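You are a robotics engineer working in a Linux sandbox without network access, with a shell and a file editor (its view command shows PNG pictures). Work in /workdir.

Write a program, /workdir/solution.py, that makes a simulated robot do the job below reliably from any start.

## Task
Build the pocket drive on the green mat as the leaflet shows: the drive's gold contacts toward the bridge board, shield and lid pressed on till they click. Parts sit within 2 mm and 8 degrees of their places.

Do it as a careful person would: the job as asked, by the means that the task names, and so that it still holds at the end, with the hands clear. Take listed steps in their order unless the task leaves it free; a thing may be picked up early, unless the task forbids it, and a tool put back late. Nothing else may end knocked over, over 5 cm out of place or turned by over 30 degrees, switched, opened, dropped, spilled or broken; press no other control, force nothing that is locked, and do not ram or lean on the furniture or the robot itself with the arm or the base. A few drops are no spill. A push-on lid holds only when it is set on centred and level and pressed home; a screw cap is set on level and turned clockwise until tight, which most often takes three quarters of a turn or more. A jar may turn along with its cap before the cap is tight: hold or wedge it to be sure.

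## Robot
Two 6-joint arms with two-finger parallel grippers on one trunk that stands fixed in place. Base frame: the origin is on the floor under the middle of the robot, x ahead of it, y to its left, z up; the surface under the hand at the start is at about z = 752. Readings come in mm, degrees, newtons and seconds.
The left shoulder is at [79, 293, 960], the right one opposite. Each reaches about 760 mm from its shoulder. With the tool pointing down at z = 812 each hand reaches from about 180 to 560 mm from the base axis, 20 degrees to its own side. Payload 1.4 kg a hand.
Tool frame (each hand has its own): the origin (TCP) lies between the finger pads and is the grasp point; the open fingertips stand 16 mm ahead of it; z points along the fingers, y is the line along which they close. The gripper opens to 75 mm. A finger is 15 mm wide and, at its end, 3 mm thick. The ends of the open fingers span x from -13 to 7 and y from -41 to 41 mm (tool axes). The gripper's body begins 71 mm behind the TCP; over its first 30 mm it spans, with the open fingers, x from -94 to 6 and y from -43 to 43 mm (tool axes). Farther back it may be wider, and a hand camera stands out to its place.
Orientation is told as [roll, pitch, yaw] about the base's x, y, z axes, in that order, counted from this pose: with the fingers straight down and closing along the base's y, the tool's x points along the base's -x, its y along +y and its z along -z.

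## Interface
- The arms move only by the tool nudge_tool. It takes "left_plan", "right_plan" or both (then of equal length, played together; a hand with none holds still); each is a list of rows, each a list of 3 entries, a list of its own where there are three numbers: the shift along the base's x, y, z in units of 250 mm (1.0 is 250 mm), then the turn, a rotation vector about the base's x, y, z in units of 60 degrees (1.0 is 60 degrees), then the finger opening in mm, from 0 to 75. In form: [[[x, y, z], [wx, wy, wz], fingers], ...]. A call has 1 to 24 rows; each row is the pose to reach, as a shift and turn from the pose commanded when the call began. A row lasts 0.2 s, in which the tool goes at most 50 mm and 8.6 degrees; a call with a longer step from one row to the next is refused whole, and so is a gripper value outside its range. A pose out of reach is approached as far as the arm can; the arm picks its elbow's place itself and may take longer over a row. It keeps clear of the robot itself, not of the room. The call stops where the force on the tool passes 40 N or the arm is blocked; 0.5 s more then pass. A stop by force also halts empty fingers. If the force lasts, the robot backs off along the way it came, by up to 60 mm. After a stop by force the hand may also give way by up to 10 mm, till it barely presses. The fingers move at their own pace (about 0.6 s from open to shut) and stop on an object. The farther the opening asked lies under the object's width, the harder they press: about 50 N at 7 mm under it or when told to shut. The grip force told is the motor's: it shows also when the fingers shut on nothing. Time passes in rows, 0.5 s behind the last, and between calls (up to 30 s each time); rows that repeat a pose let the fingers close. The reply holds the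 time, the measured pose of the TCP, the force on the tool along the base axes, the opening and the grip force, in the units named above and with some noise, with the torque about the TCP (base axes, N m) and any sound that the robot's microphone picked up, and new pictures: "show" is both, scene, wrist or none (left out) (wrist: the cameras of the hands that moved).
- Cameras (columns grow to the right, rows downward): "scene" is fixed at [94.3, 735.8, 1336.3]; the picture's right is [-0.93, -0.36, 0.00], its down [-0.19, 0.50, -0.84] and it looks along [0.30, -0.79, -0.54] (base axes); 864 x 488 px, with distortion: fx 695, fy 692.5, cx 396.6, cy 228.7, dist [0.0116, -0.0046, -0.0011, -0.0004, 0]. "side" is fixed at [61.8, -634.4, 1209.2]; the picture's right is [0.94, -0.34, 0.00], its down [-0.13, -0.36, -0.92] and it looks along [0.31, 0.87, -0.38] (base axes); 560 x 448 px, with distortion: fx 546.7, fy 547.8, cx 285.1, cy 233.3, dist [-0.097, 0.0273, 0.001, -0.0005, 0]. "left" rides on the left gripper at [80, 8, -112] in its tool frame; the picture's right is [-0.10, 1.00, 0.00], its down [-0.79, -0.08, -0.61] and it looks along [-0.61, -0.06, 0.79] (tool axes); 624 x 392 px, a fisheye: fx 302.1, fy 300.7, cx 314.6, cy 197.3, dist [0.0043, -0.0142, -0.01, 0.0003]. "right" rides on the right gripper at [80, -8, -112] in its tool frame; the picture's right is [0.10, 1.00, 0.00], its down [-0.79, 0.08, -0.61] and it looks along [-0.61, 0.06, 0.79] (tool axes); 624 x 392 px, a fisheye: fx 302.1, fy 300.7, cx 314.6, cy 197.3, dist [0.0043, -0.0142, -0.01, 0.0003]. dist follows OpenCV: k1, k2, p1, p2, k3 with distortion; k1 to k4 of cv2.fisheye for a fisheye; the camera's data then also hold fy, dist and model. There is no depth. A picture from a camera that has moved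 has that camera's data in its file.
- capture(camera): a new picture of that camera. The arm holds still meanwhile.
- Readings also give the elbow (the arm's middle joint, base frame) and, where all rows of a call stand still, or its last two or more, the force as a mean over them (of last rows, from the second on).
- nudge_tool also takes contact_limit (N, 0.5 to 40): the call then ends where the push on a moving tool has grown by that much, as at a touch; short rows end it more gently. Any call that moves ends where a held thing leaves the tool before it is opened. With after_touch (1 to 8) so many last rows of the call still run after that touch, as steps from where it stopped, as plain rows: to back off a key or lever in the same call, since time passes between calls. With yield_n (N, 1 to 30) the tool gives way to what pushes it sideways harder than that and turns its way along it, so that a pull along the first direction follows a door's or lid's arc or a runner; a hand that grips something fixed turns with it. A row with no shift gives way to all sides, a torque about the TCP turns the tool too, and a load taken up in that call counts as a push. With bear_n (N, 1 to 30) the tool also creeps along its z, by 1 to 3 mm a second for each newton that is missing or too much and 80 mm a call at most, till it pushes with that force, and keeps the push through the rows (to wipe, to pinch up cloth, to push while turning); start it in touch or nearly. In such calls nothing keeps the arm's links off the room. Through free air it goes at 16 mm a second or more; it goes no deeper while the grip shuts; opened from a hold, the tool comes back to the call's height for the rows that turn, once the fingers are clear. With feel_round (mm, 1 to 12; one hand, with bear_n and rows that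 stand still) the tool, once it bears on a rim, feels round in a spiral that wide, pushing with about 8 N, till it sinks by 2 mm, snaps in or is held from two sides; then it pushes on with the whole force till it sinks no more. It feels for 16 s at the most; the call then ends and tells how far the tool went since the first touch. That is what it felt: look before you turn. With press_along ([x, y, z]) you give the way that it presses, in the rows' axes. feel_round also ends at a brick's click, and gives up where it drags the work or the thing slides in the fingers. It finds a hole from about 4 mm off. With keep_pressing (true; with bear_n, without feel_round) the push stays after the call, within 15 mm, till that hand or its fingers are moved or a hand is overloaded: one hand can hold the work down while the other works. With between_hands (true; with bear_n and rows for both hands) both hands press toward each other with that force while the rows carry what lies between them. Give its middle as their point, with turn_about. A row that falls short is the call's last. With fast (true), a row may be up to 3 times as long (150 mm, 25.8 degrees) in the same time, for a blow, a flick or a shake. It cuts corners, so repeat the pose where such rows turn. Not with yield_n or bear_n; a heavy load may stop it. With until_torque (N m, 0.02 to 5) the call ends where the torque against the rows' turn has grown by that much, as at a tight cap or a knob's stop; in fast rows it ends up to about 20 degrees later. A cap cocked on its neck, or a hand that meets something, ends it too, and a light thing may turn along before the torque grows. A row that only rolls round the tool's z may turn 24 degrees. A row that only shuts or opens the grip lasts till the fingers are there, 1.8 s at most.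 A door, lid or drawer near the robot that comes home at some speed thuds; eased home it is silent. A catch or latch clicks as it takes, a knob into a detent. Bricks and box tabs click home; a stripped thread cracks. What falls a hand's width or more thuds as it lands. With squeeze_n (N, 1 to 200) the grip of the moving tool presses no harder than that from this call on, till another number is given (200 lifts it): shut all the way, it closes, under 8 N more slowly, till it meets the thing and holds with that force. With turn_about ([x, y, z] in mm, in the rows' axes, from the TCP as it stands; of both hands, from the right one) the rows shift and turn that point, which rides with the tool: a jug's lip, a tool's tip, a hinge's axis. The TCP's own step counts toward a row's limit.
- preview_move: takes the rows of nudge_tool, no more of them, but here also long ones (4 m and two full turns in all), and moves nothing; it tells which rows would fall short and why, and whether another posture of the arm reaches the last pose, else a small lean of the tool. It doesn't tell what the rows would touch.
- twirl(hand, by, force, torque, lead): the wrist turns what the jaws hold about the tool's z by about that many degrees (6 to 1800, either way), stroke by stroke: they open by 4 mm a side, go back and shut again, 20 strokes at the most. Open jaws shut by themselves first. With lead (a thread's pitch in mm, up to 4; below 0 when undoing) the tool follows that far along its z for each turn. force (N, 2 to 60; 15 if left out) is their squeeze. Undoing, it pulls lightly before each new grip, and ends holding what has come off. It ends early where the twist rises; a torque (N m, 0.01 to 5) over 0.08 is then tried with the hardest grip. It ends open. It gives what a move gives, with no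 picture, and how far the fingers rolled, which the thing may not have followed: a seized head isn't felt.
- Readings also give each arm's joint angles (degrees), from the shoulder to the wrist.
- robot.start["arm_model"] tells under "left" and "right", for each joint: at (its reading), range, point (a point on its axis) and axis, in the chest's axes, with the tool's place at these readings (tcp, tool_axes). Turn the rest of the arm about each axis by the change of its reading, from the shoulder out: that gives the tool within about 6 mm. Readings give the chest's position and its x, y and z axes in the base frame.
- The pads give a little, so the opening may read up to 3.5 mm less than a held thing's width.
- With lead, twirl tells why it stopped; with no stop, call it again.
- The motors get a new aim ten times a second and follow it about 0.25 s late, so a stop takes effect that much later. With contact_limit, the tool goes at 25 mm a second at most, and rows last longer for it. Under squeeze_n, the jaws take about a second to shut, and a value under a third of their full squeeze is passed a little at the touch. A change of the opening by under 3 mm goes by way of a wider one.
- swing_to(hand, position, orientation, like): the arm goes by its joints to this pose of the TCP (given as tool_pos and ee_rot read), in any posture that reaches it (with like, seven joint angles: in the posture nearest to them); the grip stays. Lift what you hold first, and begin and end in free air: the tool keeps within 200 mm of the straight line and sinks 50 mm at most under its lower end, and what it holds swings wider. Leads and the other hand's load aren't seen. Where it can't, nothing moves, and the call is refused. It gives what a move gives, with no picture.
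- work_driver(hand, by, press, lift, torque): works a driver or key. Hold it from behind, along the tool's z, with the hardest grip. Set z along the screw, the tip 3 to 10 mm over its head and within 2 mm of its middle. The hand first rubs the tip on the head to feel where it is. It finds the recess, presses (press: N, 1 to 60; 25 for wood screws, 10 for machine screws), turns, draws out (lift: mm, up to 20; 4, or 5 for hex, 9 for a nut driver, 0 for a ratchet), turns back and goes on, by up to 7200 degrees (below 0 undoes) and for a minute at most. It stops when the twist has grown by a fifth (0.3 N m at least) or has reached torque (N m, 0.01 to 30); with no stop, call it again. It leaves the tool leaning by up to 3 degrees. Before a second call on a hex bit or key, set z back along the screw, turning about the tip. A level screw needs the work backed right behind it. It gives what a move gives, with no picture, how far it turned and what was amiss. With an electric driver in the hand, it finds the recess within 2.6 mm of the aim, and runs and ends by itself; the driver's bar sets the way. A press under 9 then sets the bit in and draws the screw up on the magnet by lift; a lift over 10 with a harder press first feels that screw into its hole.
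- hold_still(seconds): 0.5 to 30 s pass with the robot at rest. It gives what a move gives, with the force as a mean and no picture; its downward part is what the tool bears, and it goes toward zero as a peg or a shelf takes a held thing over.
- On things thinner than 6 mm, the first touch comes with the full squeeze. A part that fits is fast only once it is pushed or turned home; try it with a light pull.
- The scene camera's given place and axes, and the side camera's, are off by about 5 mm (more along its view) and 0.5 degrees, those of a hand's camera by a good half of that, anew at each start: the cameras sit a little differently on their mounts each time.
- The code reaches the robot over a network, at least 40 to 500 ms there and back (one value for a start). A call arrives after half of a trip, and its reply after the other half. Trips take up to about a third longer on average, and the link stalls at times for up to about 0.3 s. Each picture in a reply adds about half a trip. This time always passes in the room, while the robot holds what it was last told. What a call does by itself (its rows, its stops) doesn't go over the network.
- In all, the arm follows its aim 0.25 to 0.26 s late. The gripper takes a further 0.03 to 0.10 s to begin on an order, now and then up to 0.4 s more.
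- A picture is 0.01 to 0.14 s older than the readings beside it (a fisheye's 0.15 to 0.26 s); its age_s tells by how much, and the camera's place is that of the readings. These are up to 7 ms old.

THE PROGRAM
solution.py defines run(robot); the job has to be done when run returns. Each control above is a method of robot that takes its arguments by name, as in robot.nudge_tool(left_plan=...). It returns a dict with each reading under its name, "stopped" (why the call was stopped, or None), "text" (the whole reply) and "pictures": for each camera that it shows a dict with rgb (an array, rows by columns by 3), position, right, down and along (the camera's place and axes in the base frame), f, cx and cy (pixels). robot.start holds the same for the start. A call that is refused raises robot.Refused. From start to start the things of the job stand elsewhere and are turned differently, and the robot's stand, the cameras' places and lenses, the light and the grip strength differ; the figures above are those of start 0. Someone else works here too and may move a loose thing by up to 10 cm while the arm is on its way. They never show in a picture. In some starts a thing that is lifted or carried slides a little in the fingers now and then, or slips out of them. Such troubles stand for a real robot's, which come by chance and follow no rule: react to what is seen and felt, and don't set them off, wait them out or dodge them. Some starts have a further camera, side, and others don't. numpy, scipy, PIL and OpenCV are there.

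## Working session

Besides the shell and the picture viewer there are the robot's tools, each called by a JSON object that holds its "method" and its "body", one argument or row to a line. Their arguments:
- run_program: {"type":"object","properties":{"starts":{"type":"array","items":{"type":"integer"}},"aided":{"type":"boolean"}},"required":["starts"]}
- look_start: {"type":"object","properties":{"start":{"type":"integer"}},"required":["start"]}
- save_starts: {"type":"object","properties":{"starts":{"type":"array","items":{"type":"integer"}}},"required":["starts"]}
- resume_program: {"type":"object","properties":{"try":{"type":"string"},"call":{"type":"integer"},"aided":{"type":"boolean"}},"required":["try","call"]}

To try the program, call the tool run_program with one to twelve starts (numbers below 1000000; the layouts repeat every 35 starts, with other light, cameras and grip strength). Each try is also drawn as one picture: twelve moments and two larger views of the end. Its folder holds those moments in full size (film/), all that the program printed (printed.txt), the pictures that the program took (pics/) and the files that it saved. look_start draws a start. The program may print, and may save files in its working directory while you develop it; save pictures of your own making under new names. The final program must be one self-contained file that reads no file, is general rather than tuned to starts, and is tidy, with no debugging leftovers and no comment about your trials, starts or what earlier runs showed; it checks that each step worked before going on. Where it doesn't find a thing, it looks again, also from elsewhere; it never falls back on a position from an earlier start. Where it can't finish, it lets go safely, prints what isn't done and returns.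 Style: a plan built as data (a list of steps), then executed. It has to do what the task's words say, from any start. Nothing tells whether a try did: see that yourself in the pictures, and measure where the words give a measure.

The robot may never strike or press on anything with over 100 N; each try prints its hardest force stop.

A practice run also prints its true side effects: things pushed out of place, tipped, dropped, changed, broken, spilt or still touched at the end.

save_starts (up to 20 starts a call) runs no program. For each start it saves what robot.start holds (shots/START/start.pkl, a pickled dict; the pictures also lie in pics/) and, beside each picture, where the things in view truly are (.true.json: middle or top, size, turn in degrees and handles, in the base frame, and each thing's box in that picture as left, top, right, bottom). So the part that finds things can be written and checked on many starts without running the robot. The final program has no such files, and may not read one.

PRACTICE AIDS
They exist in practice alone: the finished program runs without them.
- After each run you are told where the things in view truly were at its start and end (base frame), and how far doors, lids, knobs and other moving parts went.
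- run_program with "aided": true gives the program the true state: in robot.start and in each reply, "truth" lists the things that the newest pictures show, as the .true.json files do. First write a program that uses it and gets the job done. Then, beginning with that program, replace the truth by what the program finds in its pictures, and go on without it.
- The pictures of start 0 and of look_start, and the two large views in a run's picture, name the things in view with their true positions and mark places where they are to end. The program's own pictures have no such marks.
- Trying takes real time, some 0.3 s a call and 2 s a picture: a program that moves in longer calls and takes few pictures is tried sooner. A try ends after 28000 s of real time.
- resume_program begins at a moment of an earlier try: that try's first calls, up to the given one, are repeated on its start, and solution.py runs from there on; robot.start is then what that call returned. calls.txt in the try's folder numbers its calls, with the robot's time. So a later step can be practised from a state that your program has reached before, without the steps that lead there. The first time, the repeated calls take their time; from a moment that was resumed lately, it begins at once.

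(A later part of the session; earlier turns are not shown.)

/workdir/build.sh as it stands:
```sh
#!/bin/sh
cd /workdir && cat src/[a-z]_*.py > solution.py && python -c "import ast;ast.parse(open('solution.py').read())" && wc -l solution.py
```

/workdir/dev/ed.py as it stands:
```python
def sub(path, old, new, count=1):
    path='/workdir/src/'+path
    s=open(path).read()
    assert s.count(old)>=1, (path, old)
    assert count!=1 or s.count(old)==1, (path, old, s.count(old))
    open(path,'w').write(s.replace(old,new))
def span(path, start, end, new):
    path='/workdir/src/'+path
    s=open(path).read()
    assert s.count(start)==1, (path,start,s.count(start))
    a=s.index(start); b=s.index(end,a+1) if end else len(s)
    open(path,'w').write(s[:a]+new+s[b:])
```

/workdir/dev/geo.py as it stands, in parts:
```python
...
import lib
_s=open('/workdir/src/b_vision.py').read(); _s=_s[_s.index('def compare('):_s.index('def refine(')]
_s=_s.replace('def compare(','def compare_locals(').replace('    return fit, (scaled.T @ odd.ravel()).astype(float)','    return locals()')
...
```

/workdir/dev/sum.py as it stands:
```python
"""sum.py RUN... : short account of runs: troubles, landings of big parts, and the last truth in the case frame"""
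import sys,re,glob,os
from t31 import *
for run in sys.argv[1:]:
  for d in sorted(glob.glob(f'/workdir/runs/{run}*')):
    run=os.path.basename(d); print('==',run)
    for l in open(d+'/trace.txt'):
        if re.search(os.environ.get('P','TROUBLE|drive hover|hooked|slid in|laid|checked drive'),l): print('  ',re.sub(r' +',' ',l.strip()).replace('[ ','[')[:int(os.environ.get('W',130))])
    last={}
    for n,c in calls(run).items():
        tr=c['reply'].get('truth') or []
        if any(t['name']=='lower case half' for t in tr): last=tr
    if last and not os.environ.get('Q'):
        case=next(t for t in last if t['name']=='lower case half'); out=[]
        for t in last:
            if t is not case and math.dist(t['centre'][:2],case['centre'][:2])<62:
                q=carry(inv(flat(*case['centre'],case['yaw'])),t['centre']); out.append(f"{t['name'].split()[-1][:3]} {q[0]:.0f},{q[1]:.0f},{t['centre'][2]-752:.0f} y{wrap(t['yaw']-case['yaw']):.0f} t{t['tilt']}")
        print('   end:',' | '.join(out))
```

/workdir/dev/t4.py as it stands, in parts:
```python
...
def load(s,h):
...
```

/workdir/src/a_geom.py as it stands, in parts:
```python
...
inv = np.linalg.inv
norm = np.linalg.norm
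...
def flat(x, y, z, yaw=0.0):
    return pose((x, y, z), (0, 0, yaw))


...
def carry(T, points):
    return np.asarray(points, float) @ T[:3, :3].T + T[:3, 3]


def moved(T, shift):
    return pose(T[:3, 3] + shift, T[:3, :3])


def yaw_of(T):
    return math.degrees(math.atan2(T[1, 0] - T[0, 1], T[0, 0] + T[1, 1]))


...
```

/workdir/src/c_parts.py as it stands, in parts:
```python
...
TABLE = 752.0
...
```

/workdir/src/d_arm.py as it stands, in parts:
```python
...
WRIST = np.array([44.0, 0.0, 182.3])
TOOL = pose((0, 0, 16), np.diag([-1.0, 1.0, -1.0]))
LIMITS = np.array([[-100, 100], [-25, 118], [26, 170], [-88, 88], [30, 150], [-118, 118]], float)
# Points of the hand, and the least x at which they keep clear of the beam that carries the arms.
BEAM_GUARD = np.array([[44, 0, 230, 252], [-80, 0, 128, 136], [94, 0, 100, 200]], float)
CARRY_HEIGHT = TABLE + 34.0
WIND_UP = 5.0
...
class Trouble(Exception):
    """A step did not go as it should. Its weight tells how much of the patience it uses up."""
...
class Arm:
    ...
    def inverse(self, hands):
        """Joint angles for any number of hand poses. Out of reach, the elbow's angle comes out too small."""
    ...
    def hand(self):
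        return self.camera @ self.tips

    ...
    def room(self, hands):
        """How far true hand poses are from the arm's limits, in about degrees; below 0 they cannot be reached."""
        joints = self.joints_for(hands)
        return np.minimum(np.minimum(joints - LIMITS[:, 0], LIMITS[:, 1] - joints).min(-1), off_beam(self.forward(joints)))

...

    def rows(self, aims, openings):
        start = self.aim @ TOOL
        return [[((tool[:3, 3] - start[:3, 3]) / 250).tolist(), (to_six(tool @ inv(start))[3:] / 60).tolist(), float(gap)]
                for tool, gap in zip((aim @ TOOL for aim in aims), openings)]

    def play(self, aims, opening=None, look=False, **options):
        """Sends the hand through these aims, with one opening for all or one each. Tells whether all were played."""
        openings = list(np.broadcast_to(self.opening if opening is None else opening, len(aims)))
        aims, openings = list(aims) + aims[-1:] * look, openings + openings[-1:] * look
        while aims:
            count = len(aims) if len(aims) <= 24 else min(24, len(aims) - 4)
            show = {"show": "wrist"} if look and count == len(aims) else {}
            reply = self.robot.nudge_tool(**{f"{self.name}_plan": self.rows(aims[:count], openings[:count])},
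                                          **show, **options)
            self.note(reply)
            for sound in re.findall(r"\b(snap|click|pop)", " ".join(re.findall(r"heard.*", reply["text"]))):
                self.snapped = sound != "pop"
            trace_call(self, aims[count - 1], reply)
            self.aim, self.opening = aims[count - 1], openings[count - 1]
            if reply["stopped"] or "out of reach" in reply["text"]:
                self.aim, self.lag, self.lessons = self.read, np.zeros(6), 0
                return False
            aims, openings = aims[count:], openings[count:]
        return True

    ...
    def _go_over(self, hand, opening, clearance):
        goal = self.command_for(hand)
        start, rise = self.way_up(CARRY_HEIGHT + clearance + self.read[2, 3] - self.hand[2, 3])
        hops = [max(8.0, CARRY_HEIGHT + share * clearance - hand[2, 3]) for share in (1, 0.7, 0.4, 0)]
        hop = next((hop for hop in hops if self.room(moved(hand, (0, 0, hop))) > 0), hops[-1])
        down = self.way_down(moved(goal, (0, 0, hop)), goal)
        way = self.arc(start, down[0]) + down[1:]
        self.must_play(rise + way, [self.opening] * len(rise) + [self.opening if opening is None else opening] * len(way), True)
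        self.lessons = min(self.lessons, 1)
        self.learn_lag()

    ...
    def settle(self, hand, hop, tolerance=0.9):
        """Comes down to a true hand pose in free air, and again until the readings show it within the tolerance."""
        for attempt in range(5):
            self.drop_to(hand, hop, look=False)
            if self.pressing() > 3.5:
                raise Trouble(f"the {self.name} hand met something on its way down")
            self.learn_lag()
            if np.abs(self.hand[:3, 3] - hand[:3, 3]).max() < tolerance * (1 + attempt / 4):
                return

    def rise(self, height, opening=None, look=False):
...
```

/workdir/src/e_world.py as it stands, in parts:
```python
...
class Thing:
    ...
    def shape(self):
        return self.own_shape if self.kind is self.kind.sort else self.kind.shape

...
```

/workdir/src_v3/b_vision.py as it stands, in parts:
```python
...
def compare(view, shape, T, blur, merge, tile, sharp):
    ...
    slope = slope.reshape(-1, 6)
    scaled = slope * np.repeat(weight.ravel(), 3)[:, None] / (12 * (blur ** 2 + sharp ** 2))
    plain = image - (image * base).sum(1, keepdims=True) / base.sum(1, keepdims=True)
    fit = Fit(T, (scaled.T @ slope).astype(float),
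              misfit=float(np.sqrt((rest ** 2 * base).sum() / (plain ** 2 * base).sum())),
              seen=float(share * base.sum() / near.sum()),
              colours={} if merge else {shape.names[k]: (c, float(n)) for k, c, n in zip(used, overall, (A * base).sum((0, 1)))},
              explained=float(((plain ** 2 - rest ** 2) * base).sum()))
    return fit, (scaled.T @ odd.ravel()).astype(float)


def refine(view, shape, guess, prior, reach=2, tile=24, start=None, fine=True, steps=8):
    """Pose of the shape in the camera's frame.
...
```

```bash
cd /workdir && grep -n -E "stopped|reach" runs/023_start25/trace.txt | sed -E 's/ +/ /g' | cut -c1-420; sed -n '55,84p' runs/023_start25/trace.txt | sed -E 's/ +/ /g' | cut -c1-130; python - <<'EOF'
import pickle
s=pickle.load(open('/workdir/shots/25/start.pkl','rb'))
m=s['arm_model']['left']
print({k:(v if k!='joints' else [(j['at'],j['range']) for j in v]) for k,v in m.items()} if isinstance(m,dict) else m)
EOF
```

```text
61:61 . l 89.40 [508.9 22.6 796.5 7.3] miss [26.1 -4.4 -8.8] F [ 3. -3. -0.2] w 75.00 0.10 q [29 73 26 72 90 36] stopped in row 14 (left hand): the force on the tool passed its limit at 40 N (the readings are from after the stop); the commanded pose is now the measured one stops so far: 1, the hardest at 40 N stopped in row 14 (left hand): the force on the tool passed its limit at 40 N (the readings are from after th
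67:67 . l 95.50 [496.3 29.3 771.1 7.4] miss [ -89.8 -152.8 -33.8] F [-3.3 1.9 -2.2] w 75.00 0.10 q [29 75 28 72 90 36] stopped in row 3 (left hand): the force on the tool passed its limit at 40 N (the readings are from after the stop); the commanded pose is now the measured one stops so far: 2, the hardest at 40 N stopped in row 3 (left hand): the force on the tool passed its limit at 40 N (the readings are from afte
73:73 . l 101.30 [505.7 24.1 781.6 7.3] miss [ 27.2 -5.5 -23.3] F [ 0.3 -0.9 0.4] w 75.00 0.10 q [29 75 26 72 90 36] stopped in row 3 (left hand): the force on the tool passed its limit at 40 N (the readings are from after the stop); the commanded pose is now the measured one left hand out of reach, approached as far as the arm can: row 2 (row 2: the arm can't take that pose from this posture; short by 8.0 mm and 0.0
79:79 . l 107.00 [501.4 26.7 777.1 7.4] miss [ -79.4 -156.2 -27.5] F [-0.8 0.3 -0.1] w 75.00 0.00 q [29 75 27 72 90 36] stopped in row 3 (left hand): the force on the tool passed its limit at 40 N (the readings are from after the stop); the commanded pose is now the measured one left hand out of reach, approached as far as the arm can: row 2 (row 2: the arm can't take that pose from this posture; short by 9.0 mm and 
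55 . l 81.30 [583.4 181.8 805.1 78.6] miss [-0.5 -0.3 -1.3] F [ 5.6 -1.6 -0.6] w 75.00 0.00 q [ 8 70 31 75 90 87] 
56 . l 82.20 [582.1 182. 803.5 78.6] miss [-1.8 -0.1 -2.9] F [ 5.9 -0.1 -0.3] w 75.00 0.10 q [ 8 70 31 75 90 87] 
57 . l 83.20 [582.1 182. 803.6 78.6] miss [-1.8 -0.1 -2.8] F [ 5.5 -1.6 -0.5] w 75.00 0.00 q [ 8 70 31 75 90 87] 
58 . l 84.10 [582. 182. 803.6 78.6] miss [-1.9 -0.1 -2.8] F [ 6. -0.5 -0.4] w 75.00 0.00 q [ 8 70 31 75 90 87] 
59 . l 85.00 [582. 182. 803.7 78.6] miss [-1.9 -0.1 -2.7] F [ 5. -0.7 -0.6] w 75.00 0.00 q [ 8 70 31 75 90 87] 
60 . l 85.90 [582. 181.9 803.7 78.6] miss [-1.9 -0.2 -2.7] F [ 5. -0.7 -0.2] w 75.00 0.10 q [ 8 70 31 75 90 87] 
61 . l 89.40 [508.9 22.6 796.5 7.3] miss [26.1 -4.4 -8.8] F [ 3. -3. -0.2] w 75.00 0.10 q [29 73 26 72 90 36] stopped in row 14 (l
62 . l 90.30 [507.3 23.5 797.4 7.3] miss [-1.6 0.8 1. ] F [ 3.7 -2.8 -0.5] w 75.00 0.10 q [29 73 27 72 90 36] stops so far: 1, the
63 . l 91.20 [507.3 23.5 797.4 7.3] miss [-1.6 0.8 1. ] F [ 4. -2.7 -0.5] w 75.00 0.00 q [29 73 27 72 90 36] stops so far: 1, the 
64 . l 92.10 [507.3 23.5 797.5 7.3] miss [-1.6 0.8 1.1] F [ 3.3 -2.5 -1.2] w 75.00 0.10 q [29 73 27 72 90 36] stops so far: 1, the
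65 . l 93.00 [507.2 23.5 797.5 7.3] miss [-1.7 0.8 1.1] F [ 3.1 -1.6 -0.1] w 75.00 0.10 q [29 73 27 72 90 36] stops so far: 1, the
66 . l 93.90 [507.2 23.5 797.5 7.3] miss [-1.7 0.8 1.1] F [ 2.8 -2.1 0. ] w 75.00 0.00 q [29 73 27 72 90 36] stops so far: 1, the 
67 . l 95.50 [496.3 29.3 771.1 7.4] miss [ -89.8 -152.8 -33.8] F [-3.3 1.9 -2.2] w 75.00 0.10 q [29 75 28 72 90 36] stopped in row
68 . l 96.40 [496.7 29.1 773.7 7.4] miss [ 0.4 -0.2 2.5] F [ 4.1 -2.4 -2.6] w 75.00 0.00 q [29 75 28 72 90 36] stops so far: 2, th
69 . l 97.30 [496.7 29. 773.7 7.4] miss [ 0.4 -0.3 2.5] F [ 4.6 -2.8 -0.7] w 75.00 0.00 q [29 75 28 72 90 36] stops so far: 2, the
70 . l 98.20 [496.7 29.1 773.8 7.4] miss [ 0.4 -0.2 2.6] F [ 4.4 -2.6 -0.9] w 75.00 0.00 q [29 75 28 72 90 36] stops so far: 2, th
71 . l 99.10 [496.7 29.1 773.8 7.4] miss [ 0.4 -0.2 2.6] F [ 3.8 -2.1 -0.7] w 75.00 0.10 q [29 75 28 72 90 36] stops so far: 2, th
72 . l 100.00 [496.7 29.1 773.8 7.4] miss [ 0.4 -0.2 2.6] F [ 3.7 -2.5 -0.3] w 75.00 0.00 q [29 75 28 72 90 36] stops so far: 2, t
73 . l 101.30 [505.7 24.1 781.6 7.3] miss [ 27.2 -5.5 -23.3] F [ 0.3 -0.9 0.4] w 75.00 0.10 q [29 75 26 72 90 36] stopped in row 3
74 . l 102.20 [503.5 25.4 781.6 7.4] miss [-2.3 1.3 -0. ] F [ 2.4 -1.6 -1.2] w 75.00 0.00 q [29 75 26 72 90 36] stops so far: 3, t
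75 . l 103.10 [503.5 25.4 781.6 7.4] miss [-2.3 1.3 -0. ] F [ 2. -1. -1.7] w 75.00 0.00 q [29 75 26 72 90 36] stops so far: 3, the
76 . l 104.00 [503.6 25.4 781.7 7.4] miss [-2.2 1.3 0.1] F [ 2.2 -0.8 -1.7] w 75.00 0.00 q [29 75 26 72 90 36] stops so far: 3, th
77 . l 104.90 [503.6 25.4 781.8 7.4] miss [-2.2 1.3 0.2] F [ 2. -1.1 -1.1] w 75.00 0.00 q [29 75 26 72 90 36] stops so far: 3, the
78 . l 105.80 [503.6 25.4 781.9 7.4] miss [-2.2 1.3 0.3] F [ 2.5 -1.1 -1.6] w 75.00 0.00 q [29 75 26 72 90 36] stops so far: 3, th
79 . l 107.00 [501.4 26.7 777.1 7.4] miss [ -79.4 -156.2 -27.5] F [-0.8 0.3 -0.1] w 75.00 0.00 q [29 75 27 72 90 36] stopped in ro
80 . l 107.90 [501.1 26.4 778.4 7.3] miss [-0.3 -0.3 1.3] F [ 2.7 -1.4 0.1] w 75.00 0.00 q [29 75 27 72 90 36] stops so far: 4, th
81 . l 108.80 [501.1 26.4 778.4 7.3] miss [-0.3 -0.3 1.3] F [ 3.1 -1.4 0.2] w 75.00 0.10 q [29 75 27 72 90 36] stops so far: 4, th
82 . l 109.70 [501.1 26.4 778.5 7.3] miss [-0.3 -0.3 1.4] F [ 2.7 -1.5 -0.9] w 75.00 0.10 q [29 75 27 72 90 36] stops so far: 4, t
83 . l 110.60 [501.1 26.5 778.5 7.3] miss [-0.3 -0.2 1.4] F [ 2.8 -1.2 -0.5] w 75.00 0.10 q [29 75 27 72 90 36] stops so far: 4, t
84 . l 111.50 [501.1 26.5 778.5 7.3] miss [-0.3 -0.2 1.4] F [ 4.1 -1.6 -0.5] w 75.00 0.10 q [29 75 27 72 90 36] stops so far: 4, t
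{'at': [26.21, 8.07, 0.0, 86.38, 85.28, 89.63, 25.96], 'range': [[-148.0, 173.0], [-88.0, 118.0], [0.0, 0.0], [2.0, 175.0], [-88.0, 88.0], [2.0, 178.0], [-118.0, 118.0]], 'point': [[60.0, 300.0, -40.9], [77.9, 291.1, 0.0], [77.9, 291.1, 0.0], [111.2, 274.8, 261.4], [334.5, 164.8, 302.2], [370.3, 147.3, 228.4], [334.9, 164.4, 192.9]], 'axis': [[0.0, 0.0, -1.0], [0.4416, 0.8972, 0.0], [0.0, 0.0, 0.0], [0.4416, 0.8972, 0.0], [0.4416, 0.8972, 0.0], [0.8972, -0.4416, 0.0047], [-0.0014, 0.008, 1.0]], 'slides': [False, False, False, False, False, False, False], 'tcp': [291.1, 163.6, 61.8], 'tool_axes': [[-1.0, 0.0043, -0.0014], [0.0043, 1.0, -0.0079], [0.0014, -0.008, -1.0]]}
```

```bash
cd /workdir && ./build.sh && cd dev && P='TROUBLE|examined' W=200 Q=1 python sum.py 020 021 022_start12 022_start19 022_start21 022_start6 | cut -c1-190; for d in ../runs/02[012]*; do echo -n "$(basename $d) $(wc -l < $d/calls.txt) calls $(ls $d/pics/*.png | wc -l) pics; "; done
```

```text
2418 solution.py
== 020_start2
   85 TROUBLE the bumper does not sit in the fingers as it should
   95 examined (((0 0 1) [0.39 0.28 0.22]) ((0.00 1.00 0.00) [0.46 0.32 0.31]) ((1.00 0.00 0.00) [0.54 0.36 0.39]) ((-1.00 -0.00 0.00) [0.61 0.54 0.6 ]) ((0.00 -1.00 0.00) [0.71 0.52 0.61]) 
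   109 examined (((0.00 1.00 0.00) [0.39 0.43 0.43]) ((0 0 1) [0.4 0.27 0.27]) ((0.00 -1.00 0.00) [0.41 0.53 0.62]) ((1.00 0.00 0.00) [0.49 0.38 0.36]) ((-1.00 -0.00 0.00) [0.51 0.47 0.7 ]) 
   139 TROUBLE the bumper cannot be held at the right height
   148 examined (((0 0 1) [0.33 0.25 0.33]) ((0.00 1.00 0.00) [0.34 0.33 0.53]) ((1.00 0.00 0.00) [0.46 0.3 0.41]) ((0.00 -1.00 0.00) [0.41 0.52 0.63]) ((-1.00 -0.00 0.00) [0.42 0.57 0.64]) 
   200 TROUBLE the case is not where it was
   212 examined (((0 0 1) [0.35 0.35 0.4 ])) [323.86 -60.08 753.16 0.17 -0.7 -135.77]
   218 examined (((0 0 1) [0.24 0.24 0.27])) [264.28 26.63 751.46 0.42 -0.26 29.52]
   232 TROUBLE the left arm stopped: stopped in row 24 (left hand): the held thing left the tool; the commanded pose is now the measured one
   235 TROUBLE the drive slipped in the fingers
   241 examined (((0 0 1) [0.27 0.4 0.36])) [317.37 -9.32 761.08 -6.61 -18.37 -106.31]
   262 examined (((0 0 1) [0.25 0.28 0.24])) [429.43 -121.19 750.22 0.23 0.11 119.27]
   278 TROUBLE the drive does not sit in the fingers as it should
   289 examined (((0 0 1) [0.3 0.28 0.25])) [298.39 46.17 750.55 -0.9 -0.14 -60.43]
== 020_start4
   95 TROUBLE the fingers did not close on the bumper as they should
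   102 examined (((0 0 1) [0.2 0.23 0.25]) ((0.00 1.00 0.00) [0.27 0.48 0.4 ]) ((1.00 0.00 0.00) [0.29 0.33 0.41]) ((0.00 -1.00 0.00) [0.33 0.71 0.73]) ((-1.00 -0.00 0.00) [0.36 0.65 0.69]) 
   119 examined (((0.00 1.00 0.00) [0.35 0.57 0.45]) ((0 0 1) [0.36 0.24 0.27]) ((0.00 -1.00 0.00) [0.39 0.57 0.53]) ((1.00 0.00 0.00) [0.51 0.33 0.36]) ((-1.00 -0.00 0.00) [0.47 0.69 0.62])
== 020_start5
   72 TROUBLE the bumper does not sit in the fingers as it should
   82 examined (((0 0 1) [0.37 0.29 0.29]) ((0.00 1.00 0.00) [0.37 0.44 0.38]) ((0.00 -1.00 0.00) [0.44 0.61 0.57]) ((-1.00 -0.00 0.00) [0.43 0.55 0.57]) ((1.00 0.00 0.00) [0.42 0.4 0.35]) (
   99 TROUBLE the bumper does not sit in the fingers as it should
   109 examined (((0 0 1) [0.36 0.28 0.36]) ((0.00 1.00 0.00) [0.37 0.44 0.54]) ((0.00 -1.00 0.00) [0.39 0.58 0.57]) ((-1.00 -0.00 0.00) [0.4 0.51 0.57]) ((1.00 0.00 0.00) [0.42 0.47 0.58]) 
== 020_start7
   59 TROUBLE the bumper does not sit in the fingers as it should
   71 examined (((0 0 1) [0.36 0.23 0.33]) ((1.00 0.00 0.00) [0.4 0.31 0.46]) ((0.00 1.00 0.00) [0.44 0.29 0.4 ]) ((0.00 -1.00 0.00) [0.48 0.45 0.45]) ((-1.00 -0.00 0.00) [0.48 0.48 0.68]) (
   93 TROUBLE the bumper does not sit in the fingers as it should
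   102 examined (((0 0 1) [0.24 0.27 0.32]) ((0.00 1.00 0.00) [0.29 0.38 0.45]) ((1.00 0.00 0.00) [0.29 0.38 0.43]) ((0.00 -1.00 0.00) [0.36 0.51 0.46]) ((-1.00 -0.00 0.00) [0.39 0.47 0.46])
   111 TROUBLE the bumper does not sit in the fingers as it should
   120 examined (((0 0 1) [0.24 0.27 0.31]) ((0.00 1.00 0.00) [0.29 0.36 0.43]) ((1.00 0.00 0.00) [0.29 0.4 0.39]) ((0.00 -1.00 0.00) [0.39 0.5 0.49]) ((-1.00 -0.00 0.00) [0.41 0.48 0.53]) (
   127 TROUBLE the bumper does not sit in the fingers as it should
   136 examined (((0 0 1) [0.24 0.34 0.28]) ((1.00 0.00 0.00) [0.29 0.42 0.38]) ((0.00 1.00 0.00) [0.3 0.49 0.38]) ((0.00 -1.00 0.00) [0.38 0.51 0.55]) ((-1.00 -0.00 0.00) [0.39 0.54 0.6 ]) 
   143 TROUBLE the bumper does not sit in the fingers as it should
   152 examined (((0 0 1) [0.25 0.27 0.34]) ((0.00 1.00 0.00) [0.28 0.38 0.4 ]) ((1.00 0.00 0.00) [0.29 0.37 0.4 ]) ((0.00 -1.00 0.00) [0.41 0.53 0.44]) ((-1.00 -0.00 0.00) [0.41 0.49 0.43])
   160 TROUBLE the bumper does not sit in the fingers as it should
   169 examined (((0 0 1) [0.26 0.27 0.43]) ((0.00 1.00 0.00) [0.31 0.38 0.57]) ((1.00 0.00 0.00) [0.32 0.37 0.5 ]) ((-1.00 -0.00 0.00) [0.41 0.48 0.57]) ((0.00 -1.00 0.00) [0.4 0.52 0.55]) 
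   177 TROUBLE the bumper does not sit in the fingers as it should
   186 examined (((0 0 1) [0.24 0.31 0.34]) ((0.00 1.00 0.00) [0.28 0.4 0.48]) ((1.00 0.00 0.00) [0.29 0.39 0.41]) ((0.00 -1.00 0.00) [0.4 0.5 0.49]) ((-1.00 -0.00 0.00) [0.41 0.49 0.52]) ((
   269 TROUBLE a drive sits askew
   273 examined (((0 0 1) [0.58 0.44 0.42])) [330.59 43.81 759.53 -0.14 0.31 -150.33]
   280 TROUBLE the fingers did not close on the drive as they should
   285 examined (((0 0 1) [0.64 1. 1. ])) [334.44 50.3 778.12 3.82 -6.84 -150.87]
   289 examined (((0 0 1) [0.63 0.45 0.54])) [330.21 44.65 761.49 1.98 0.87 -150.56]
   303 examined (((0 0 1) [0.23 0.25 0.2 ])) [440.15 -9.2 750.72 0.07 -0.49 59.83]
   332 TROUBLE a drive sits askew
   336 examined (((0 0 1) [0.69 0.43 0.42])) [330.84 42.97 759.9 1.16 0.87 -150.42]
   344 TROUBLE the fingers did not close on the drive as they should
   349 examined (((0 0 1) [0.63 0.44 0.42])) [330.71 43.88 762.66 -2.11 -0.19 -150.66]
   366 examined (((0 0 1) [0.3 0.22 0.26])) [459.56 23.08 750.53 -0.59 -0.09 -60.19]
== 021_start17
== 021_start19
   47 examined (((0 0 1) [0.29]) ((1.00 0.00 0.00) [0.35]) ((0.00 1.00 0.00) [0.33]) ((0.00 -1.00 0.00) [0.46]) ((-1.00 -0.00 0.00) [0.46]) ((0.00 0.00 -1.00) [0.6])) [673.96 206.91 751.16 5
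   50 examined (((-1.00 -0.00 0.00) [0.55]) ((0.00 -1.00 0.00) [0.56]) ((0.00 0.00 -1.00) [0.56]) ((1.00 0.00 0.00) [0.59]) ((0 0 1) [0.58]) ((0.00 1.00 0.00) [0.59])) [672.42 206.8 750.11 4
   57 examined (((0.00 1.00 0.00) [0.29]) ((0 0 1) [0.37]) ((1.00 0.00 0.00) [0.36]) ((0.00 -1.00 0.00) [0.5]) ((-1.00 -0.00 0.00) [0.47]) ((0.00 0.00 -1.00) [0.54])) [671.33 208.64 751.88 8
   61 examined (((0 0 1) [0.31]) ((0.00 1.00 0.00) [0.29]) ((1.00 0.00 0.00) [0.37]) ((0.00 -1.00 0.00) [0.46]) ((-1.00 -0.00 0.00) [0.47]) ((0.00 0.00 -1.00) [0.59])) [673.52 207.28 751.83 
   64 examined (((0.00 -1.00 0.00) [0.54]) ((-1.00 -0.00 0.00) [0.54]) ((0 0 1) [0.56]) ((0.00 1.00 0.00) [0.55]) ((0.00 0.00 -1.00) [0.55]) ((1.00 0.00 0.00) [0.56])) [671.66 207.58 750.01 
   70 examined (((0.00 1.00 0.00) [0.33]) ((1.00 0.00 0.00) [0.36]) ((0 0 1) [0.37]) ((0.00 -1.00 0.00) [0.48]) ((-1.00 -0.00 0.00) [0.45]) ((0.00 0.00 -1.00) [0.55])) [672.23 205.37 752.05 
   70 TROUBLE the bumper was not found
   72 examined (((0.00 1.00 0.00) [0.51]) ((1.00 0.00 0.00) [0.52]) ((0 0 1) [0.53])) [674.4 208.4 751.96 11.55 -11.49 -39.29]
   81 examined (((0 0 1) [0.28]) ((0.00 1.00 0.00) [0.29]) ((1.00 0.00 0.00) [0.36]) ((0.00 -1.00 0.00) [0.44]) ((-1.00 -0.00 0.00) [0.45]) ((0.00 0.00 -1.00) [0.59])) [673.9 207.01 751.01 4
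   86 examined (((0.00 1.00 0.00) [0.34]) ((1.00 0.00 0.00) [0.37]) ((0 0 1) [0.38]) ((-1.00 -0.00 0.00) [0.49]) ((0.00 -1.00 0.00) [0.52]) ((0.00 0.00 -1.00) [0.58])) [673.44 210.48 751.95 
   101 examined (((0.00 -1.00 0.00) [0.54]) ((1.00 0.00 0.00) [0.56]) ((0.00 1.00 0.00) [0.57]) ((-1.00 -0.00 0.00) [0.56]) ((0 0 1) [0.6]) ((0.00 0.00 -1.00) [0.57])) [673.46 207.67 750.14 
   102 examined (((0.00 1.00 0.00) [0.35]) ((1.00 0.00 0.00) [0.39]) ((0 0 1) [0.41]) ((-1.00 -0.00 0.00) [0.51]) ((0.00 0.00 -1.00) [0.55]) ((0.00 -1.00 0.00) [0.56])) [673.33 209.54 752.35
   106 TROUBLE the bumper was not found
   119 examined (((0.00 -1.00 0.00) [0.58]) ((0.00 1.00 0.00) [0.59]) ((1.00 0.00 0.00) [0.59]) ((0.00 0.00 -1.00) [0.61]) ((-1.00 -0.00 0.00) [0.6]) ((0 0 1) [0.6])) [673.82 208.84 750.27 1
   120 examined (((0.00 1.00 0.00) [0.39]) ((1.00 0.00 0.00) [0.39]) ((0 0 1) [0.41]) ((0.00 -1.00 0.00) [0.48]) ((-1.00 -0.00 0.00) [0.47]) ((0.00 0.00 -1.00) [0.55])) [673.08 209.17 752.72
   134 examined (((0.00 -1.00 0.00) [0.6]) ((-1.00 -0.00 0.00) [0.59]) ((0 0 1) [0.6]) ((1.00 0.00 0.00) [0.59]) ((0.00 1.00 0.00) [0.6]) ((0.00 0.00 -1.00) [0.6])) [672.2 202.31 752.1 22.06
   135 examined (((0.00 1.00 0.00) [0.34]) ((1.00 0.00 0.00) [0.37]) ((0 0 1) [0.38]) ((0.00 -1.00 0.00) [0.49]) ((-1.00 -0.00 0.00) [0.47]) ((0.00 0.00 -1.00) [0.56])) [673.48 210.68 752.05
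   139 TROUBLE the bumper was not found
   151 examined (((0.00 -1.00 0.00) [0.57]) ((-1.00 -0.00 0.00) [0.57]) ((1.00 0.00 0.00) [0.59]) ((0.00 1.00 0.00) [0.6]) ((0 0 1) [0.6]) ((0.00 0.00 -1.00) [0.59])) [673.13 207.55 750.42 7
   152 examined (((0.00 1.00 0.00) [0.3]) ((0 0 1) [0.38]) ((1.00 0.00 0.00) [0.37]) ((0.00 -1.00 0.00) [0.5]) ((-1.00 -0.00 0.00) [0.46]) ((0.00 0.00 -1.00) [0.53])) [673.38 210.54 752.35 9
   166 examined (((0.00 -1.00 0.00) [0.56]) ((-1.00 -0.00 0.00) [0.56]) ((0.00 0.00 -1.00) [0.57]) ((0.00 1.00 0.00) [0.59]) ((0 0 1) [0.6]) ((1.00 0.00 0.00) [0.59])) [674.06 208.8 750.32 3
   167 examined (((0.00 1.00 0.00) [0.3]) ((1.00 0.00 0.00) [0.37]) ((0 0 1) [0.38]) ((0.00 -1.00 0.00) [0.48]) ((-1.00 -0.00 0.00) [0.47]) ((0.00 0.00 -1.00) [0.54])) [673.36 209.93 752.46 
   171 TROUBLE the bumper was not found
   183 examined (((0.00 1.00 0.00) [0.55]) ((1.00 0.00 0.00) [0.55]) ((0.00 -1.00 0.00) [0.55]) ((-1.00 -0.00 0.00) [0.56]) ((0 0 1) [0.56]) ((0.00 0.00 -1.00) [0.57])) [675.99 212.48 751.94
   184 examined (((0.00 1.00 0.00) [0.34]) ((1.00 0.00 0.00) [0.39]) ((0 0 1) [0.39]) ((0.00 -1.00 0.00) [0.5]) ((-1.00 -0.00 0.00) [0.45]) ((0.00 0.00 -1.00) [0.55])) [673.57 210.05 752.19 
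   198 examined (((0.00 1.00 0.00) [0.59]) ((1.00 0.00 0.00) [0.59]) ((0 0 1) [0.59])) [675.92 213.15 752.11 -3.26 2.33 -120.04]
   199 examined (((0.00 1.00 0.00) [0.35]) ((0 0 1) [0.4]) ((1.00 0.00 0.00) [0.39]) ((0.00 -1.00 0.00) [0.5]) ((-1.00 -0.00 0.00) [0.47]) ((0.00 0.00 -1.00) [0.54])) [673.45 209.79 752.48 9
   203 TROUBLE the bumper was not found
   215 examined (((0.00 -1.00 0.00) [0.57]) ((-1.00 -0.00 0.00) [0.57]) ((0.00 1.00 0.00) [0.58]) ((0.00 0.00 -1.00) [0.59]) ((1.00 0.00 0.00) [0.59]) ((0 0 1) [0.59])) [675.27 210.86 750.46
   216 examined (((0.00 1.00 0.00) [0.33]) ((1.00 0.00 0.00) [0.4]) ((0 0 1) [0.39]) ((0.00 -1.00 0.00) [0.5]) ((-1.00 -0.00 0.00) [0.45]) ((0.00 0.00 -1.00) [0.56])) [673.8 210.09 752.3 7.7
   230 examined (((0.00 -1.00 0.00) [0.58]) ((1.00 0.00 0.00) [0.6]) ((0.00 1.00 0.00) [0.59]) ((-1.00 -0.00 0.00) [0.61]) ((0 0 1) [0.6]) ((0.00 0.00 -1.00) [0.61])) [674.68 209.08 749.98 7
   231 examined (((0.00 1.00 0.00) [0.32]) ((1.00 0.00 0.00) [0.34]) ((0 0 1) [0.41]) ((-1.00 -0.00 0.00) [0.51]) ((0.00 -1.00 0.00) [0.55]) ((0.00 0.00 -1.00) [0.57])) [674.19 210.1 752.27 
   235 TROUBLE the bumper was not found
   247 examined (((0.00 -1.00 0.00) [0.57]) ((1.00 0.00 0.00) [0.58]) ((0.00 1.00 0.00) [0.58]) ((0 0 1) [0.59]) ((0.00 0.00 -1.00) [0.6])) [671.75 203.18 753.59 -7.61 3.38 54.3 ]
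   248 examined (((0.00 1.00 0.00) [0.33]) ((1.00 0.00 0.00) [0.38]) ((0 0 1) [0.39]) ((0.00 -1.00 0.00) [0.5]) ((-1.00 -0.00 0.00) [0.45])) [674.35 211.17 752.12 10.7 -2.83 -38.16]
   262 examined (((-1.00 -0.00 0.00) [0.56]) ((0.00 -1.00 0.00) [0.56]) ((0.00 1.00 0.00) [0.58]) ((0.00 0.00 -1.00) [0.58]) ((0 0 1) [0.58]) ((1.00 0.00 0.00) [0.59])) [671.93 204.63 752.85
   263 examined (((0.00 1.00 0.00) [0.36]) ((1.00 0.00 0.00) [0.37]) ((0 0 1) [0.42]) ((-1.00 -0.00 0.00) [0.44]) ((0.00 -1.00 0.00) [0.53]) ((0.00 0.00 -1.00) [0.54])) [674.35 210.92 752.2 
   267 TROUBLE the bumper was not found
   280 examined (((0 0 1) [0.57]) ((0.00 1.00 0.00) [0.58]) ((1.00 0.00 0.00) [0.58])) [675.73 211.92 751.73 -7.01 5.03 -117.81]
   281 examined (((0.00 1.00 0.00) [0.36]) ((1.00 0.00 0.00) [0.4]) ((0 0 1) [0.43]) ((0.00 -1.00 0.00) [0.56]) ((-1.00 -0.00 0.00) [0.52])) [674.29 211.27 752.21 11.52 -3.12 -36.55]
   295 examined (((0.00 -1.00 0.00) [0.55]) ((-1.00 -0.00 0.00) [0.56]) ((0.00 0.00 -1.00) [0.57]) ((0 0 1) [0.57]) ((0.00 1.00 0.00) [0.58]) ((1.00 0.00 0.00) [0.58])) [674.48 208.47 750.18
   296 examined (((0.00 1.00 0.00) [0.34]) ((1.00 0.00 0.00) [0.38]) ((0 0 1) [0.37]) ((0.00 -1.00 0.00) [0.47]) ((-1.00 -0.00 0.00) [0.45]) ((0.00 0.00 -1.00) [0.52])) [673.53 209.22 752.91
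   300 TROUBLE the bumper was not found
   313 examined (((-1.00 -0.00 0.00) [0.55]) ((0.00 -1.00 0.00) [0.55]) ((1.00 0.00 0.00) [0.57]) ((0.00 1.00 0.00) [0.58]) ((0 0 1) [0.58])) [674.26 207.85 750.53 9.27 -8.16 55.56]
   314 examined (((0.00 1.00 0.00) [0.34]) ((1.00 0.00 0.00) [0.37]) ((0 0 1) [0.38]) ((0.00 -1.00 0.00) [0.5]) ((-1.00 -0.00 0.00) [0.47])) [674.16 210.86 752.13 11.41 -2.06 -37.57]
   328 examined (((0 0 1) [0.56]) ((0.00 -1.00 0.00) [0.55]) ((-1.00 -0.00 0.00) [0.57]) ((0.00 0.00 -1.00) [0.56]) ((1.00 0.00 0.00) [0.58]) ((0.00 1.00 0.00) [0.58])) [674.4 208.5 750.5 2.
   329 examined (((0.00 1.00 0.00) [0.31]) ((0 0 1) [0.39]) ((1.00 0.00 0.00) [0.4]) ((0.00 -1.00 0.00) [0.48]) ((-1.00 -0.00 0.00) [0.44]) ((0.00 0.00 -1.00) [0.54])) [674.26 211.42 752.28 
   333 TROUBLE the bumper was not found
   346 examined (((0.00 -1.00 0.00) [0.54]) ((1.00 0.00 0.00) [0.55]) ((0.00 1.00 0.00) [0.56]) ((0 0 1) [0.56])) [675.06 209.55 750.62 1.56 -3.84 -17.9 ]
   347 examined (((0.00 1.00 0.00) [0.35]) ((1.00 0.00 0.00) [0.39]) ((0 0 1) [0.41]) ((-1.00 -0.00 0.00) [0.45]) ((0.00 -1.00 0.00) [0.5]) ((0.00 0.00 -1.00) [0.55])) [674.48 210.86 752.25 
   361 examined (((0 0 1) [0.57]) ((0.00 -1.00 0.00) [0.57]) ((-1.00 -0.00 0.00) [0.59]) ((0.00 1.00 0.00) [0.58]) ((1.00 0.00 0.00) [0.59]) ((0.00 0.00 -1.00) [0.59])) [671.24 203.29 753.93
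   362 examined (((0.00 1.00 0.00) [0.29]) ((1.00 0.00 0.00) [0.34]) ((0 0 1) [0.35]) ((0.00 -1.00 0.00) [0.5]) ((0.00 0.00 -1.00) [0.54]) ((-1.00 -0.00 0.00) [0.49])) [674.13 210.65 751.92 
   366 TROUBLE the bumper was not found
   378 examined (((0.00 -1.00 0.00) [0.58]) ((-1.00 -0.00 0.00) [0.59]) ((1.00 0.00 0.00) [0.6]) ((0.00 1.00 0.00) [0.59]) ((0.00 0.00 -1.00) [0.61]) ((0 0 1) [0.6])) [674.49 207.91 750.1 9.
   379 examined (((0.00 1.00 0.00) [0.31]) ((1.00 0.00 0.00) [0.39]) ((0 0 1) [0.39]) ((0.00 -1.00 0.00) [0.49]) ((-1.00 -0.00 0.00) [0.47]) ((0.00 0.00 -1.00) [0.53])) [674.19 210.89 752.36
   393 examined (((-1.00 -0.00 0.00) [0.59]) ((0 0 1) [0.59]) ((0.00 -1.00 0.00) [0.59]) ((1.00 0.00 0.00) [0.6]) ((0.00 1.00 0.00) [0.6]) ((0.00 0.00 -1.00) [0.6])) [672.13 202.57 752.36 5.
   394 examined (((0.00 1.00 0.00) [0.35]) ((1.00 0.00 0.00) [0.42]) ((0 0 1) [0.41]) ((0.00 -1.00 0.00) [0.55]) ((-1.00 -0.00 0.00) [0.46])) [674.34 210.58 752.21 10.34 -2.49 -37.3 ]
   398 TROUBLE the bumper was not found
   410 examined (((0.00 -1.00 0.00) [0.54]) ((-1.00 -0.00 0.00) [0.54]) ((1.00 0.00 0.00) [0.55]) ((0 0 1) [0.57]) ((0.00 1.00 0.00) [0.57])) [674.96 208.74 750.59 0.24 -3.1 62.48]
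   411 examined (((0.00 1.00 0.00) [0.33]) ((1.00 0.00 0.00) [0.35]) ((0 0 1) [0.38]) ((-1.00 -0.00 0.00) [0.5]) ((0.00 -1.00 0.00) [0.53]) ((0.00 0.00 -1.00) [0.58])) [674.65 211.42 752.21 
   425 examined (((-1.00 -0.00 0.00) [0.55]) ((0.00 -1.00 0.00) [0.56]) ((0.00 0.00 -1.00) [0.57]) ((0 0 1) [0.59]) ((0.00 1.00 0.00) [0.59]) ((1.00 0.00 0.00) [0.6])) [674.95 207.7 750.43 1
   426 examined (((0.00 1.00 0.00) [0.36]) ((1.00 0.00 0.00) [0.4]) ((0 0 1) [0.41]) ((0.00 -1.00 0.00) [0.48]) ((-1.00 -0.00 0.00) [0.49]) ((0.00 0.00 -1.00) [0.55])) [674.15 209.6 752.88 8
   430 TROUBLE the bumper was not found
   443 examined (((-1.00 -0.00 0.00) [0.52]) ((0.00 -1.00 0.00) [0.53]) ((0.00 1.00 0.00) [0.53]) ((1.00 0.00 0.00) [0.54]) ((0 0 1) [0.55])) [674.4 207.62 750.85 8.04 -6.15 62.42]
   444 examined (((0.00 1.00 0.00) [0.33]) ((1.00 0.00 0.00) [0.38]) ((0 0 1) [0.39]) ((-1.00 -0.00 0.00) [0.45]) ((0.00 -1.00 0.00) [0.5]) ((0.00 0.00 -1.00) [0.55])) [674.02 209.96 752.48 
   458 examined (((0.00 0.00 -1.00) [0.58]) ((0.00 -1.00 0.00) [0.58]) ((-1.00 -0.00 0.00) [0.57]) ((0 0 1) [0.59]) ((0.00 1.00 0.00) [0.59]) ((1.00 0.00 0.00) [0.6])) [672.1 203.7 753.48 -6
   459 examined (((0.00 1.00 0.00) [0.33]) ((1.00 0.00 0.00) [0.36]) ((0 0 1) [0.37]) ((-1.00 -0.00 0.00) [0.47]) ((0.00 -1.00 0.00) [0.5])) [674.61 211.16 752.18 9.76 -2.55 -36.56]
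   463 TROUBLE the bumper was not found
   477 examined (((0.00 1.00 0.00) [0.59]) ((1.00 0.00 0.00) [0.6]) ((0 0 1) [0.6]) ((0.00 0.00 -1.00) [0.6])) [677.98 214.14 751.9 5.92 -4.45 -37.08]
   478 examined (((0.00 1.00 0.00) [0.29]) ((1.00 0.00 0.00) [0.38]) ((0 0 1) [0.4]) ((0.00 -1.00 0.00) [0.49]) ((-1.00 -0.00 0.00) [0.46]) ((0.00 0.00 -1.00) [0.51])) [674.44 211.27 752.36 
   492 examined (((0.00 -1.00 0.00) [0.53]) ((-1.00 -0.00 0.00) [0.54]) ((0.00 1.00 0.00) [0.55]) ((1.00 0.00 0.00) [0.55]) ((0 0 1) [0.56]) ((0.00 0.00 -1.00) [0.57])) [674.34 207.74 750.71
   493 examined (((0.00 1.00 0.00) [0.32]) ((0 0 1) [0.34]) ((1.00 0.00 0.00) [0.35]) ((0.00 -1.00 0.00) [0.46]) ((-1.00 -0.00 0.00) [0.45]) ((0.00 0.00 -1.00) [0.53])) [674.07 210.17 752.52
   497 TROUBLE the bumper was not found
   510 examined (((1.00 0.00 0.00) [0.55]) ((0.00 1.00 0.00) [0.56]) ((0.00 -1.00 0.00) [0.55]) ((0 0 1) [0.56])) [674.78 209.17 750.59 2.88 -3.08 -20.57]
   511 examined (((0.00 1.00 0.00) [0.36]) ((1.00 0.00 0.00) [0.39]) ((0 0 1) [0.42]) ((0.00 -1.00 0.00) [0.46]) ((-1.00 -0.00 0.00) [0.49]) ((0.00 0.00 -1.00) [0.56])) [674.42 211.07 752.35
   525 examined (((-1.00 -0.00 0.00) [0.54]) ((0.00 -1.00 0.00) [0.54]) ((0.00 1.00 0.00) [0.54]) ((1.00 0.00 0.00) [0.56]) ((0 0 1) [0.57]) ((0.00 0.00 -1.00) [0.58])) [674.61 207.72 750.71
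   526 examined (((0.00 1.00 0.00) [0.34]) ((0 0 1) [0.42]) ((1.00 0.00 0.00) [0.42]) ((0.00 -1.00 0.00) [0.48]) ((-1.00 -0.00 0.00) [0.47]) ((0.00 0.00 -1.00) [0.53])) [674.28 211.15 752.44
   530 TROUBLE the bumper was not found
   542 examined (((0.00 -1.00 0.00) [0.55]) ((-1.00 -0.00 0.00) [0.57]) ((0 0 1) [0.58]) ((0.00 0.00 -1.00) [0.58]) ((1.00 0.00 0.00) [0.58]) ((0.00 1.00 0.00) [0.61])) [671.49 201.72 752.65
   543 examined (((0.00 1.00 0.00) [0.31]) ((1.00 0.00 0.00) [0.35]) ((0 0 1) [0.37]) ((0.00 -1.00 0.00) [0.47]) ((-1.00 -0.00 0.00) [0.47]) ((0.00 0.00 -1.00) [0.53])) [674.42 211.1 752.4 9
   557 examined (((0.00 -1.00 0.00) [0.54]) ((1.00 0.00 0.00) [0.56]) ((0.00 0.00 -1.00) [0.56]) ((0.00 1.00 0.00) [0.57]) ((0 0 1) [0.57])) [674.8 209.53 750.55 0.01 -1.82 -15.88]
   558 examined (((0.00 1.00 0.00) [0.37]) ((1.00 0.00 0.00) [0.39]) ((0 0 1) [0.39]) ((0.00 -1.00 0.00) [0.53]) ((-1.00 -0.00 0.00) [0.47]) ((0.00 0.00 -1.00) [0.56])) [674.28 210.73 752.51
   562 TROUBLE the bumper was not found
== 021_start8
   81 TROUBLE the right arm stopped: out of reach
   91 examined (((0 0 1) [0.34 0.32 0.27]) ((0.00 1.00 0.00) [0.4 0.43 0.4 ]) ((0.00 -1.00 0.00) [0.45 0.68 0.59]) ((-1.00 -0.00 0.00) [0.46 0.57 0.66]) ((1.00 0.00 0.00) [0.54 0.4 0.38]) ((
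   118 TROUBLE the right arm stopped: out of reach
   121 TROUBLE the right arm stopped: out of reach
   131 examined (((0 0 1) [0.37 0.31 0.3 ]) ((0.00 1.00 0.00) [0.41 0.44 0.4 ]) ((-1.00 -0.00 0.00) [0.54 0.5 0.59]) ((0.00 -1.00 0.00) [0.54 0.48 0.58]) ((0.00 0.00 -1.00) [0.55 0.5 0.43]) 
   231 TROUBLE the drive does not go into its place
   240 examined (((0 0 1) [0.24 0.24 0.34])) [381.99 -35.64 751.71 -0.45 -0.36 0.18]
   286 TROUBLE the drive does not go into its place
   297 examined (((0 0 1) [0.22 0.23 0.27])) [379. -16.63 751.47 -0.03 -0.42 -0.25]
== 021_start9
== 022_start12
   56 TROUBLE the left arm fell short of its aim
   165 TROUBLE the left arm stopped: stopped in row 10 (left hand): the held thing left the tool; the commanded pose is now the measured one
   192 examined (((0 0 1) [0.7 1. 1. ])) [646.07 289.46 838.99 9.91 17.64 96.63]
   206 examined (((0 0 1) [0.66 1. 1. ])) [645.49 288.9 839.31 9.94 16.39 96.66]
   206 TROUBLE the drive was not found
   211 examined (((0 0 1) [0.25 0.31 0.23])) [533.83 168.14 765.22 13.12 2.1 -93.23]
   218 TROUBLE the left arm stopped: stopped in row 4 (left hand): the held thing left the tool; the commanded pose is now the measured one
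   229 examined (((0 0 1) [0.25 0.31 0.3 ])) [389.49 77.16 751.3 1.21 -0. 91.37]
== 022_start19
   80 TROUBLE the bumper does not sit in the fingers as it should
   91 examined (((0 0 1) [0.24 0.31 0.31]) ((0.00 1.00 0.00) [0.28 0.38 0.41]) ((1.00 0.00 0.00) [0.29 0.4 0.37]) ((-1.00 -0.00 0.00) [0.41 0.52 0.58]) ((0.00 -1.00 0.00) [0.39 0.48 0.5 ]) (
== 022_start21
== 022_start6
   102 TROUBLE the left arm stopped: stopped in row 7 (left hand): the held thing left the tool; the commanded pose is now the measured one
   111 examined (((0 0 1) [0.33 0.27 0.32]) ((1.00 0.00 0.00) [0.38 0.36 0.36]) ((0.00 1.00 0.00) [0.47 0.36 0.4 ]) ((0.00 0.00 -1.00) [0.48 0.41 0.49]) ((0.00 -1.00 0.00) [0.5 0.6 0.57]) ((
020_start2 334 calls 171 pics; 020_start4 222 calls 116 pics; 020_start5 223 calls 111 pics; 020_start7 409 calls 203 pics; 021_start17 174 calls 89 pics; 021_start19 566 calls 280 pics; 021_start8 387 calls 235 pics; 021_start9 180 calls 93 pics; 022_start12 295 calls 137 pics; 022_start16 674 calls 268 pics; 022_start19 199 calls 97 pics; 022_start21 173 calls 92 pics; 022_start25 302 calls 167 pics; 022_start6 207 calls 108 pics; 
```

```bash
cd /workdir
cd dev && python - <<'EOF'
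from ed import *
sub('d_arm.py','[26, 170], [-88, 88], [30, 150], [-118, 118]], float)','[36, 170], [-88, 88], [30, 150], [-118, 118]], float)\nLEAST_ELBOW = 32.0')
sub('d_arm.py','CARRY_HEIGHT = TABLE + 34.0','CARRY_HEIGHT = TABLE + 44.0')
sub('d_arm.py','''    def rows(self, aims, openings):''','''    def drawn_in(self, aim):
        """The aim, as much nearer to the shoulder as it takes not to stretch the arm, which would upset its force sense."""
        inward = self.base[:2] - carry(aim, WRIST)[:2]
        for _ in range(60):
            if self.inverse(moved(aim, self.lag[:3]))[2] >= LEAST_ELBOW:
                break
            aim = moved(aim, (*inward / norm(inward), 0))
        return aim

    def rows(self, aims, openings):''')
sub('d_arm.py','''        aims, openings = list(aims) + aims[-1:] * look, openings + openings[-1:] * look''','''        aims, openings = list(map(self.drawn_in, aims + aims[-1:] * look)), openings + openings[-1:] * look''')
sub('d_arm.py','''            if np.abs(self.hand[:3, 3] - hand[:3, 3]).max() < tolerance * (1 + attempt / 4):
                return
''','''            off = np.abs(self.hand[:3, 3] - hand[:3, 3]).max()
            if off < tolerance * (1 + attempt / 4):
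                return
        if off > 3.0:
            raise Trouble(f"the {self.name} hand does not come to rest where it should")
''')
sub('d_arm.py','''        hops = [max(8.0, CARRY_HEIGHT + share * clearance - hand[2, 3]) for share in (1, 0.7, 0.4, 0)]
        hop = next((hop for hop in hops if self.room(moved(hand, (0, 0, hop))) > 0), hops[-1])''','''        hops = [max(8.0, CARRY_HEIGHT + share * clearance - hand[2, 3]) for share in (1, 0.7, 0.4, 0)]
        hop = next((hop for hop in hops if self.room(moved(hand, (0, 0, hop))) > -2), hops[-1])''')

# vision: second try at the expected depth
s=open('/workdir/src/b_vision.py').read()
s+='''
def refine_twice(view, shape, guess, prior, reach, start=None):
    """As `refine`. A fit that comes out much nearer or farther than the guess has to beat one from the guessed depth."""
    fit = refine(view, shape, guess, prior, reach, start=start)
    if fit is None:
        return None
    off, eye, top = inv(guess) @ fit.T, inv(guess)[:3, 3], shape.span.max()
    ray = carry(off, (0, 0, top)) - eye
    if abs(ray[2] + eye[2] - top) < 0.02 * eye[2]:
        return fit
    spot = eye + ray * (top - eye[2]) / ray[2]
    other = refine(view, shape, guess, prior, 4, start=guess @ flat(*spot[:2], 0, yaw_of(off)))
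    return other if other is not None and other.misfit < fit.misfit else fit

'''
open('/workdir/src/b_vision.py','w').write(s.replace('''    return fit


def refine_twice''','''    return fit


def refine_twice'''))
EOF
tail -32 ../src/b_vision.py | head -20
```

```text
        small = view.shrunk(factor)
        for _ in range(steps):
            result = compare(small, shape, T, blur, merge, 2 * tile if merge else tile, 0.4 + 0.5 / factor)
            if result is None:
                if factor == 1:
                    return None
                break
            fit, pull = result
            step = np.linalg.solve(fit.info + prior, pull - prior @ to_six(inv(guess) @ T))
            change = np.abs(small.project(carry(T @ from_six(step), shape.points[::7]))
                            - small.project(carry(T, shape.points[::7]))).max()
            T = T @ from_six(step * min(1.0, 2.5 / max(change, 1e-6)))
            if change < (0.3 if merge else 0.1):
                break
    fit.T = T
    return fit



def refine_twice(view, shape, guess, prior, reach, start=None):
```

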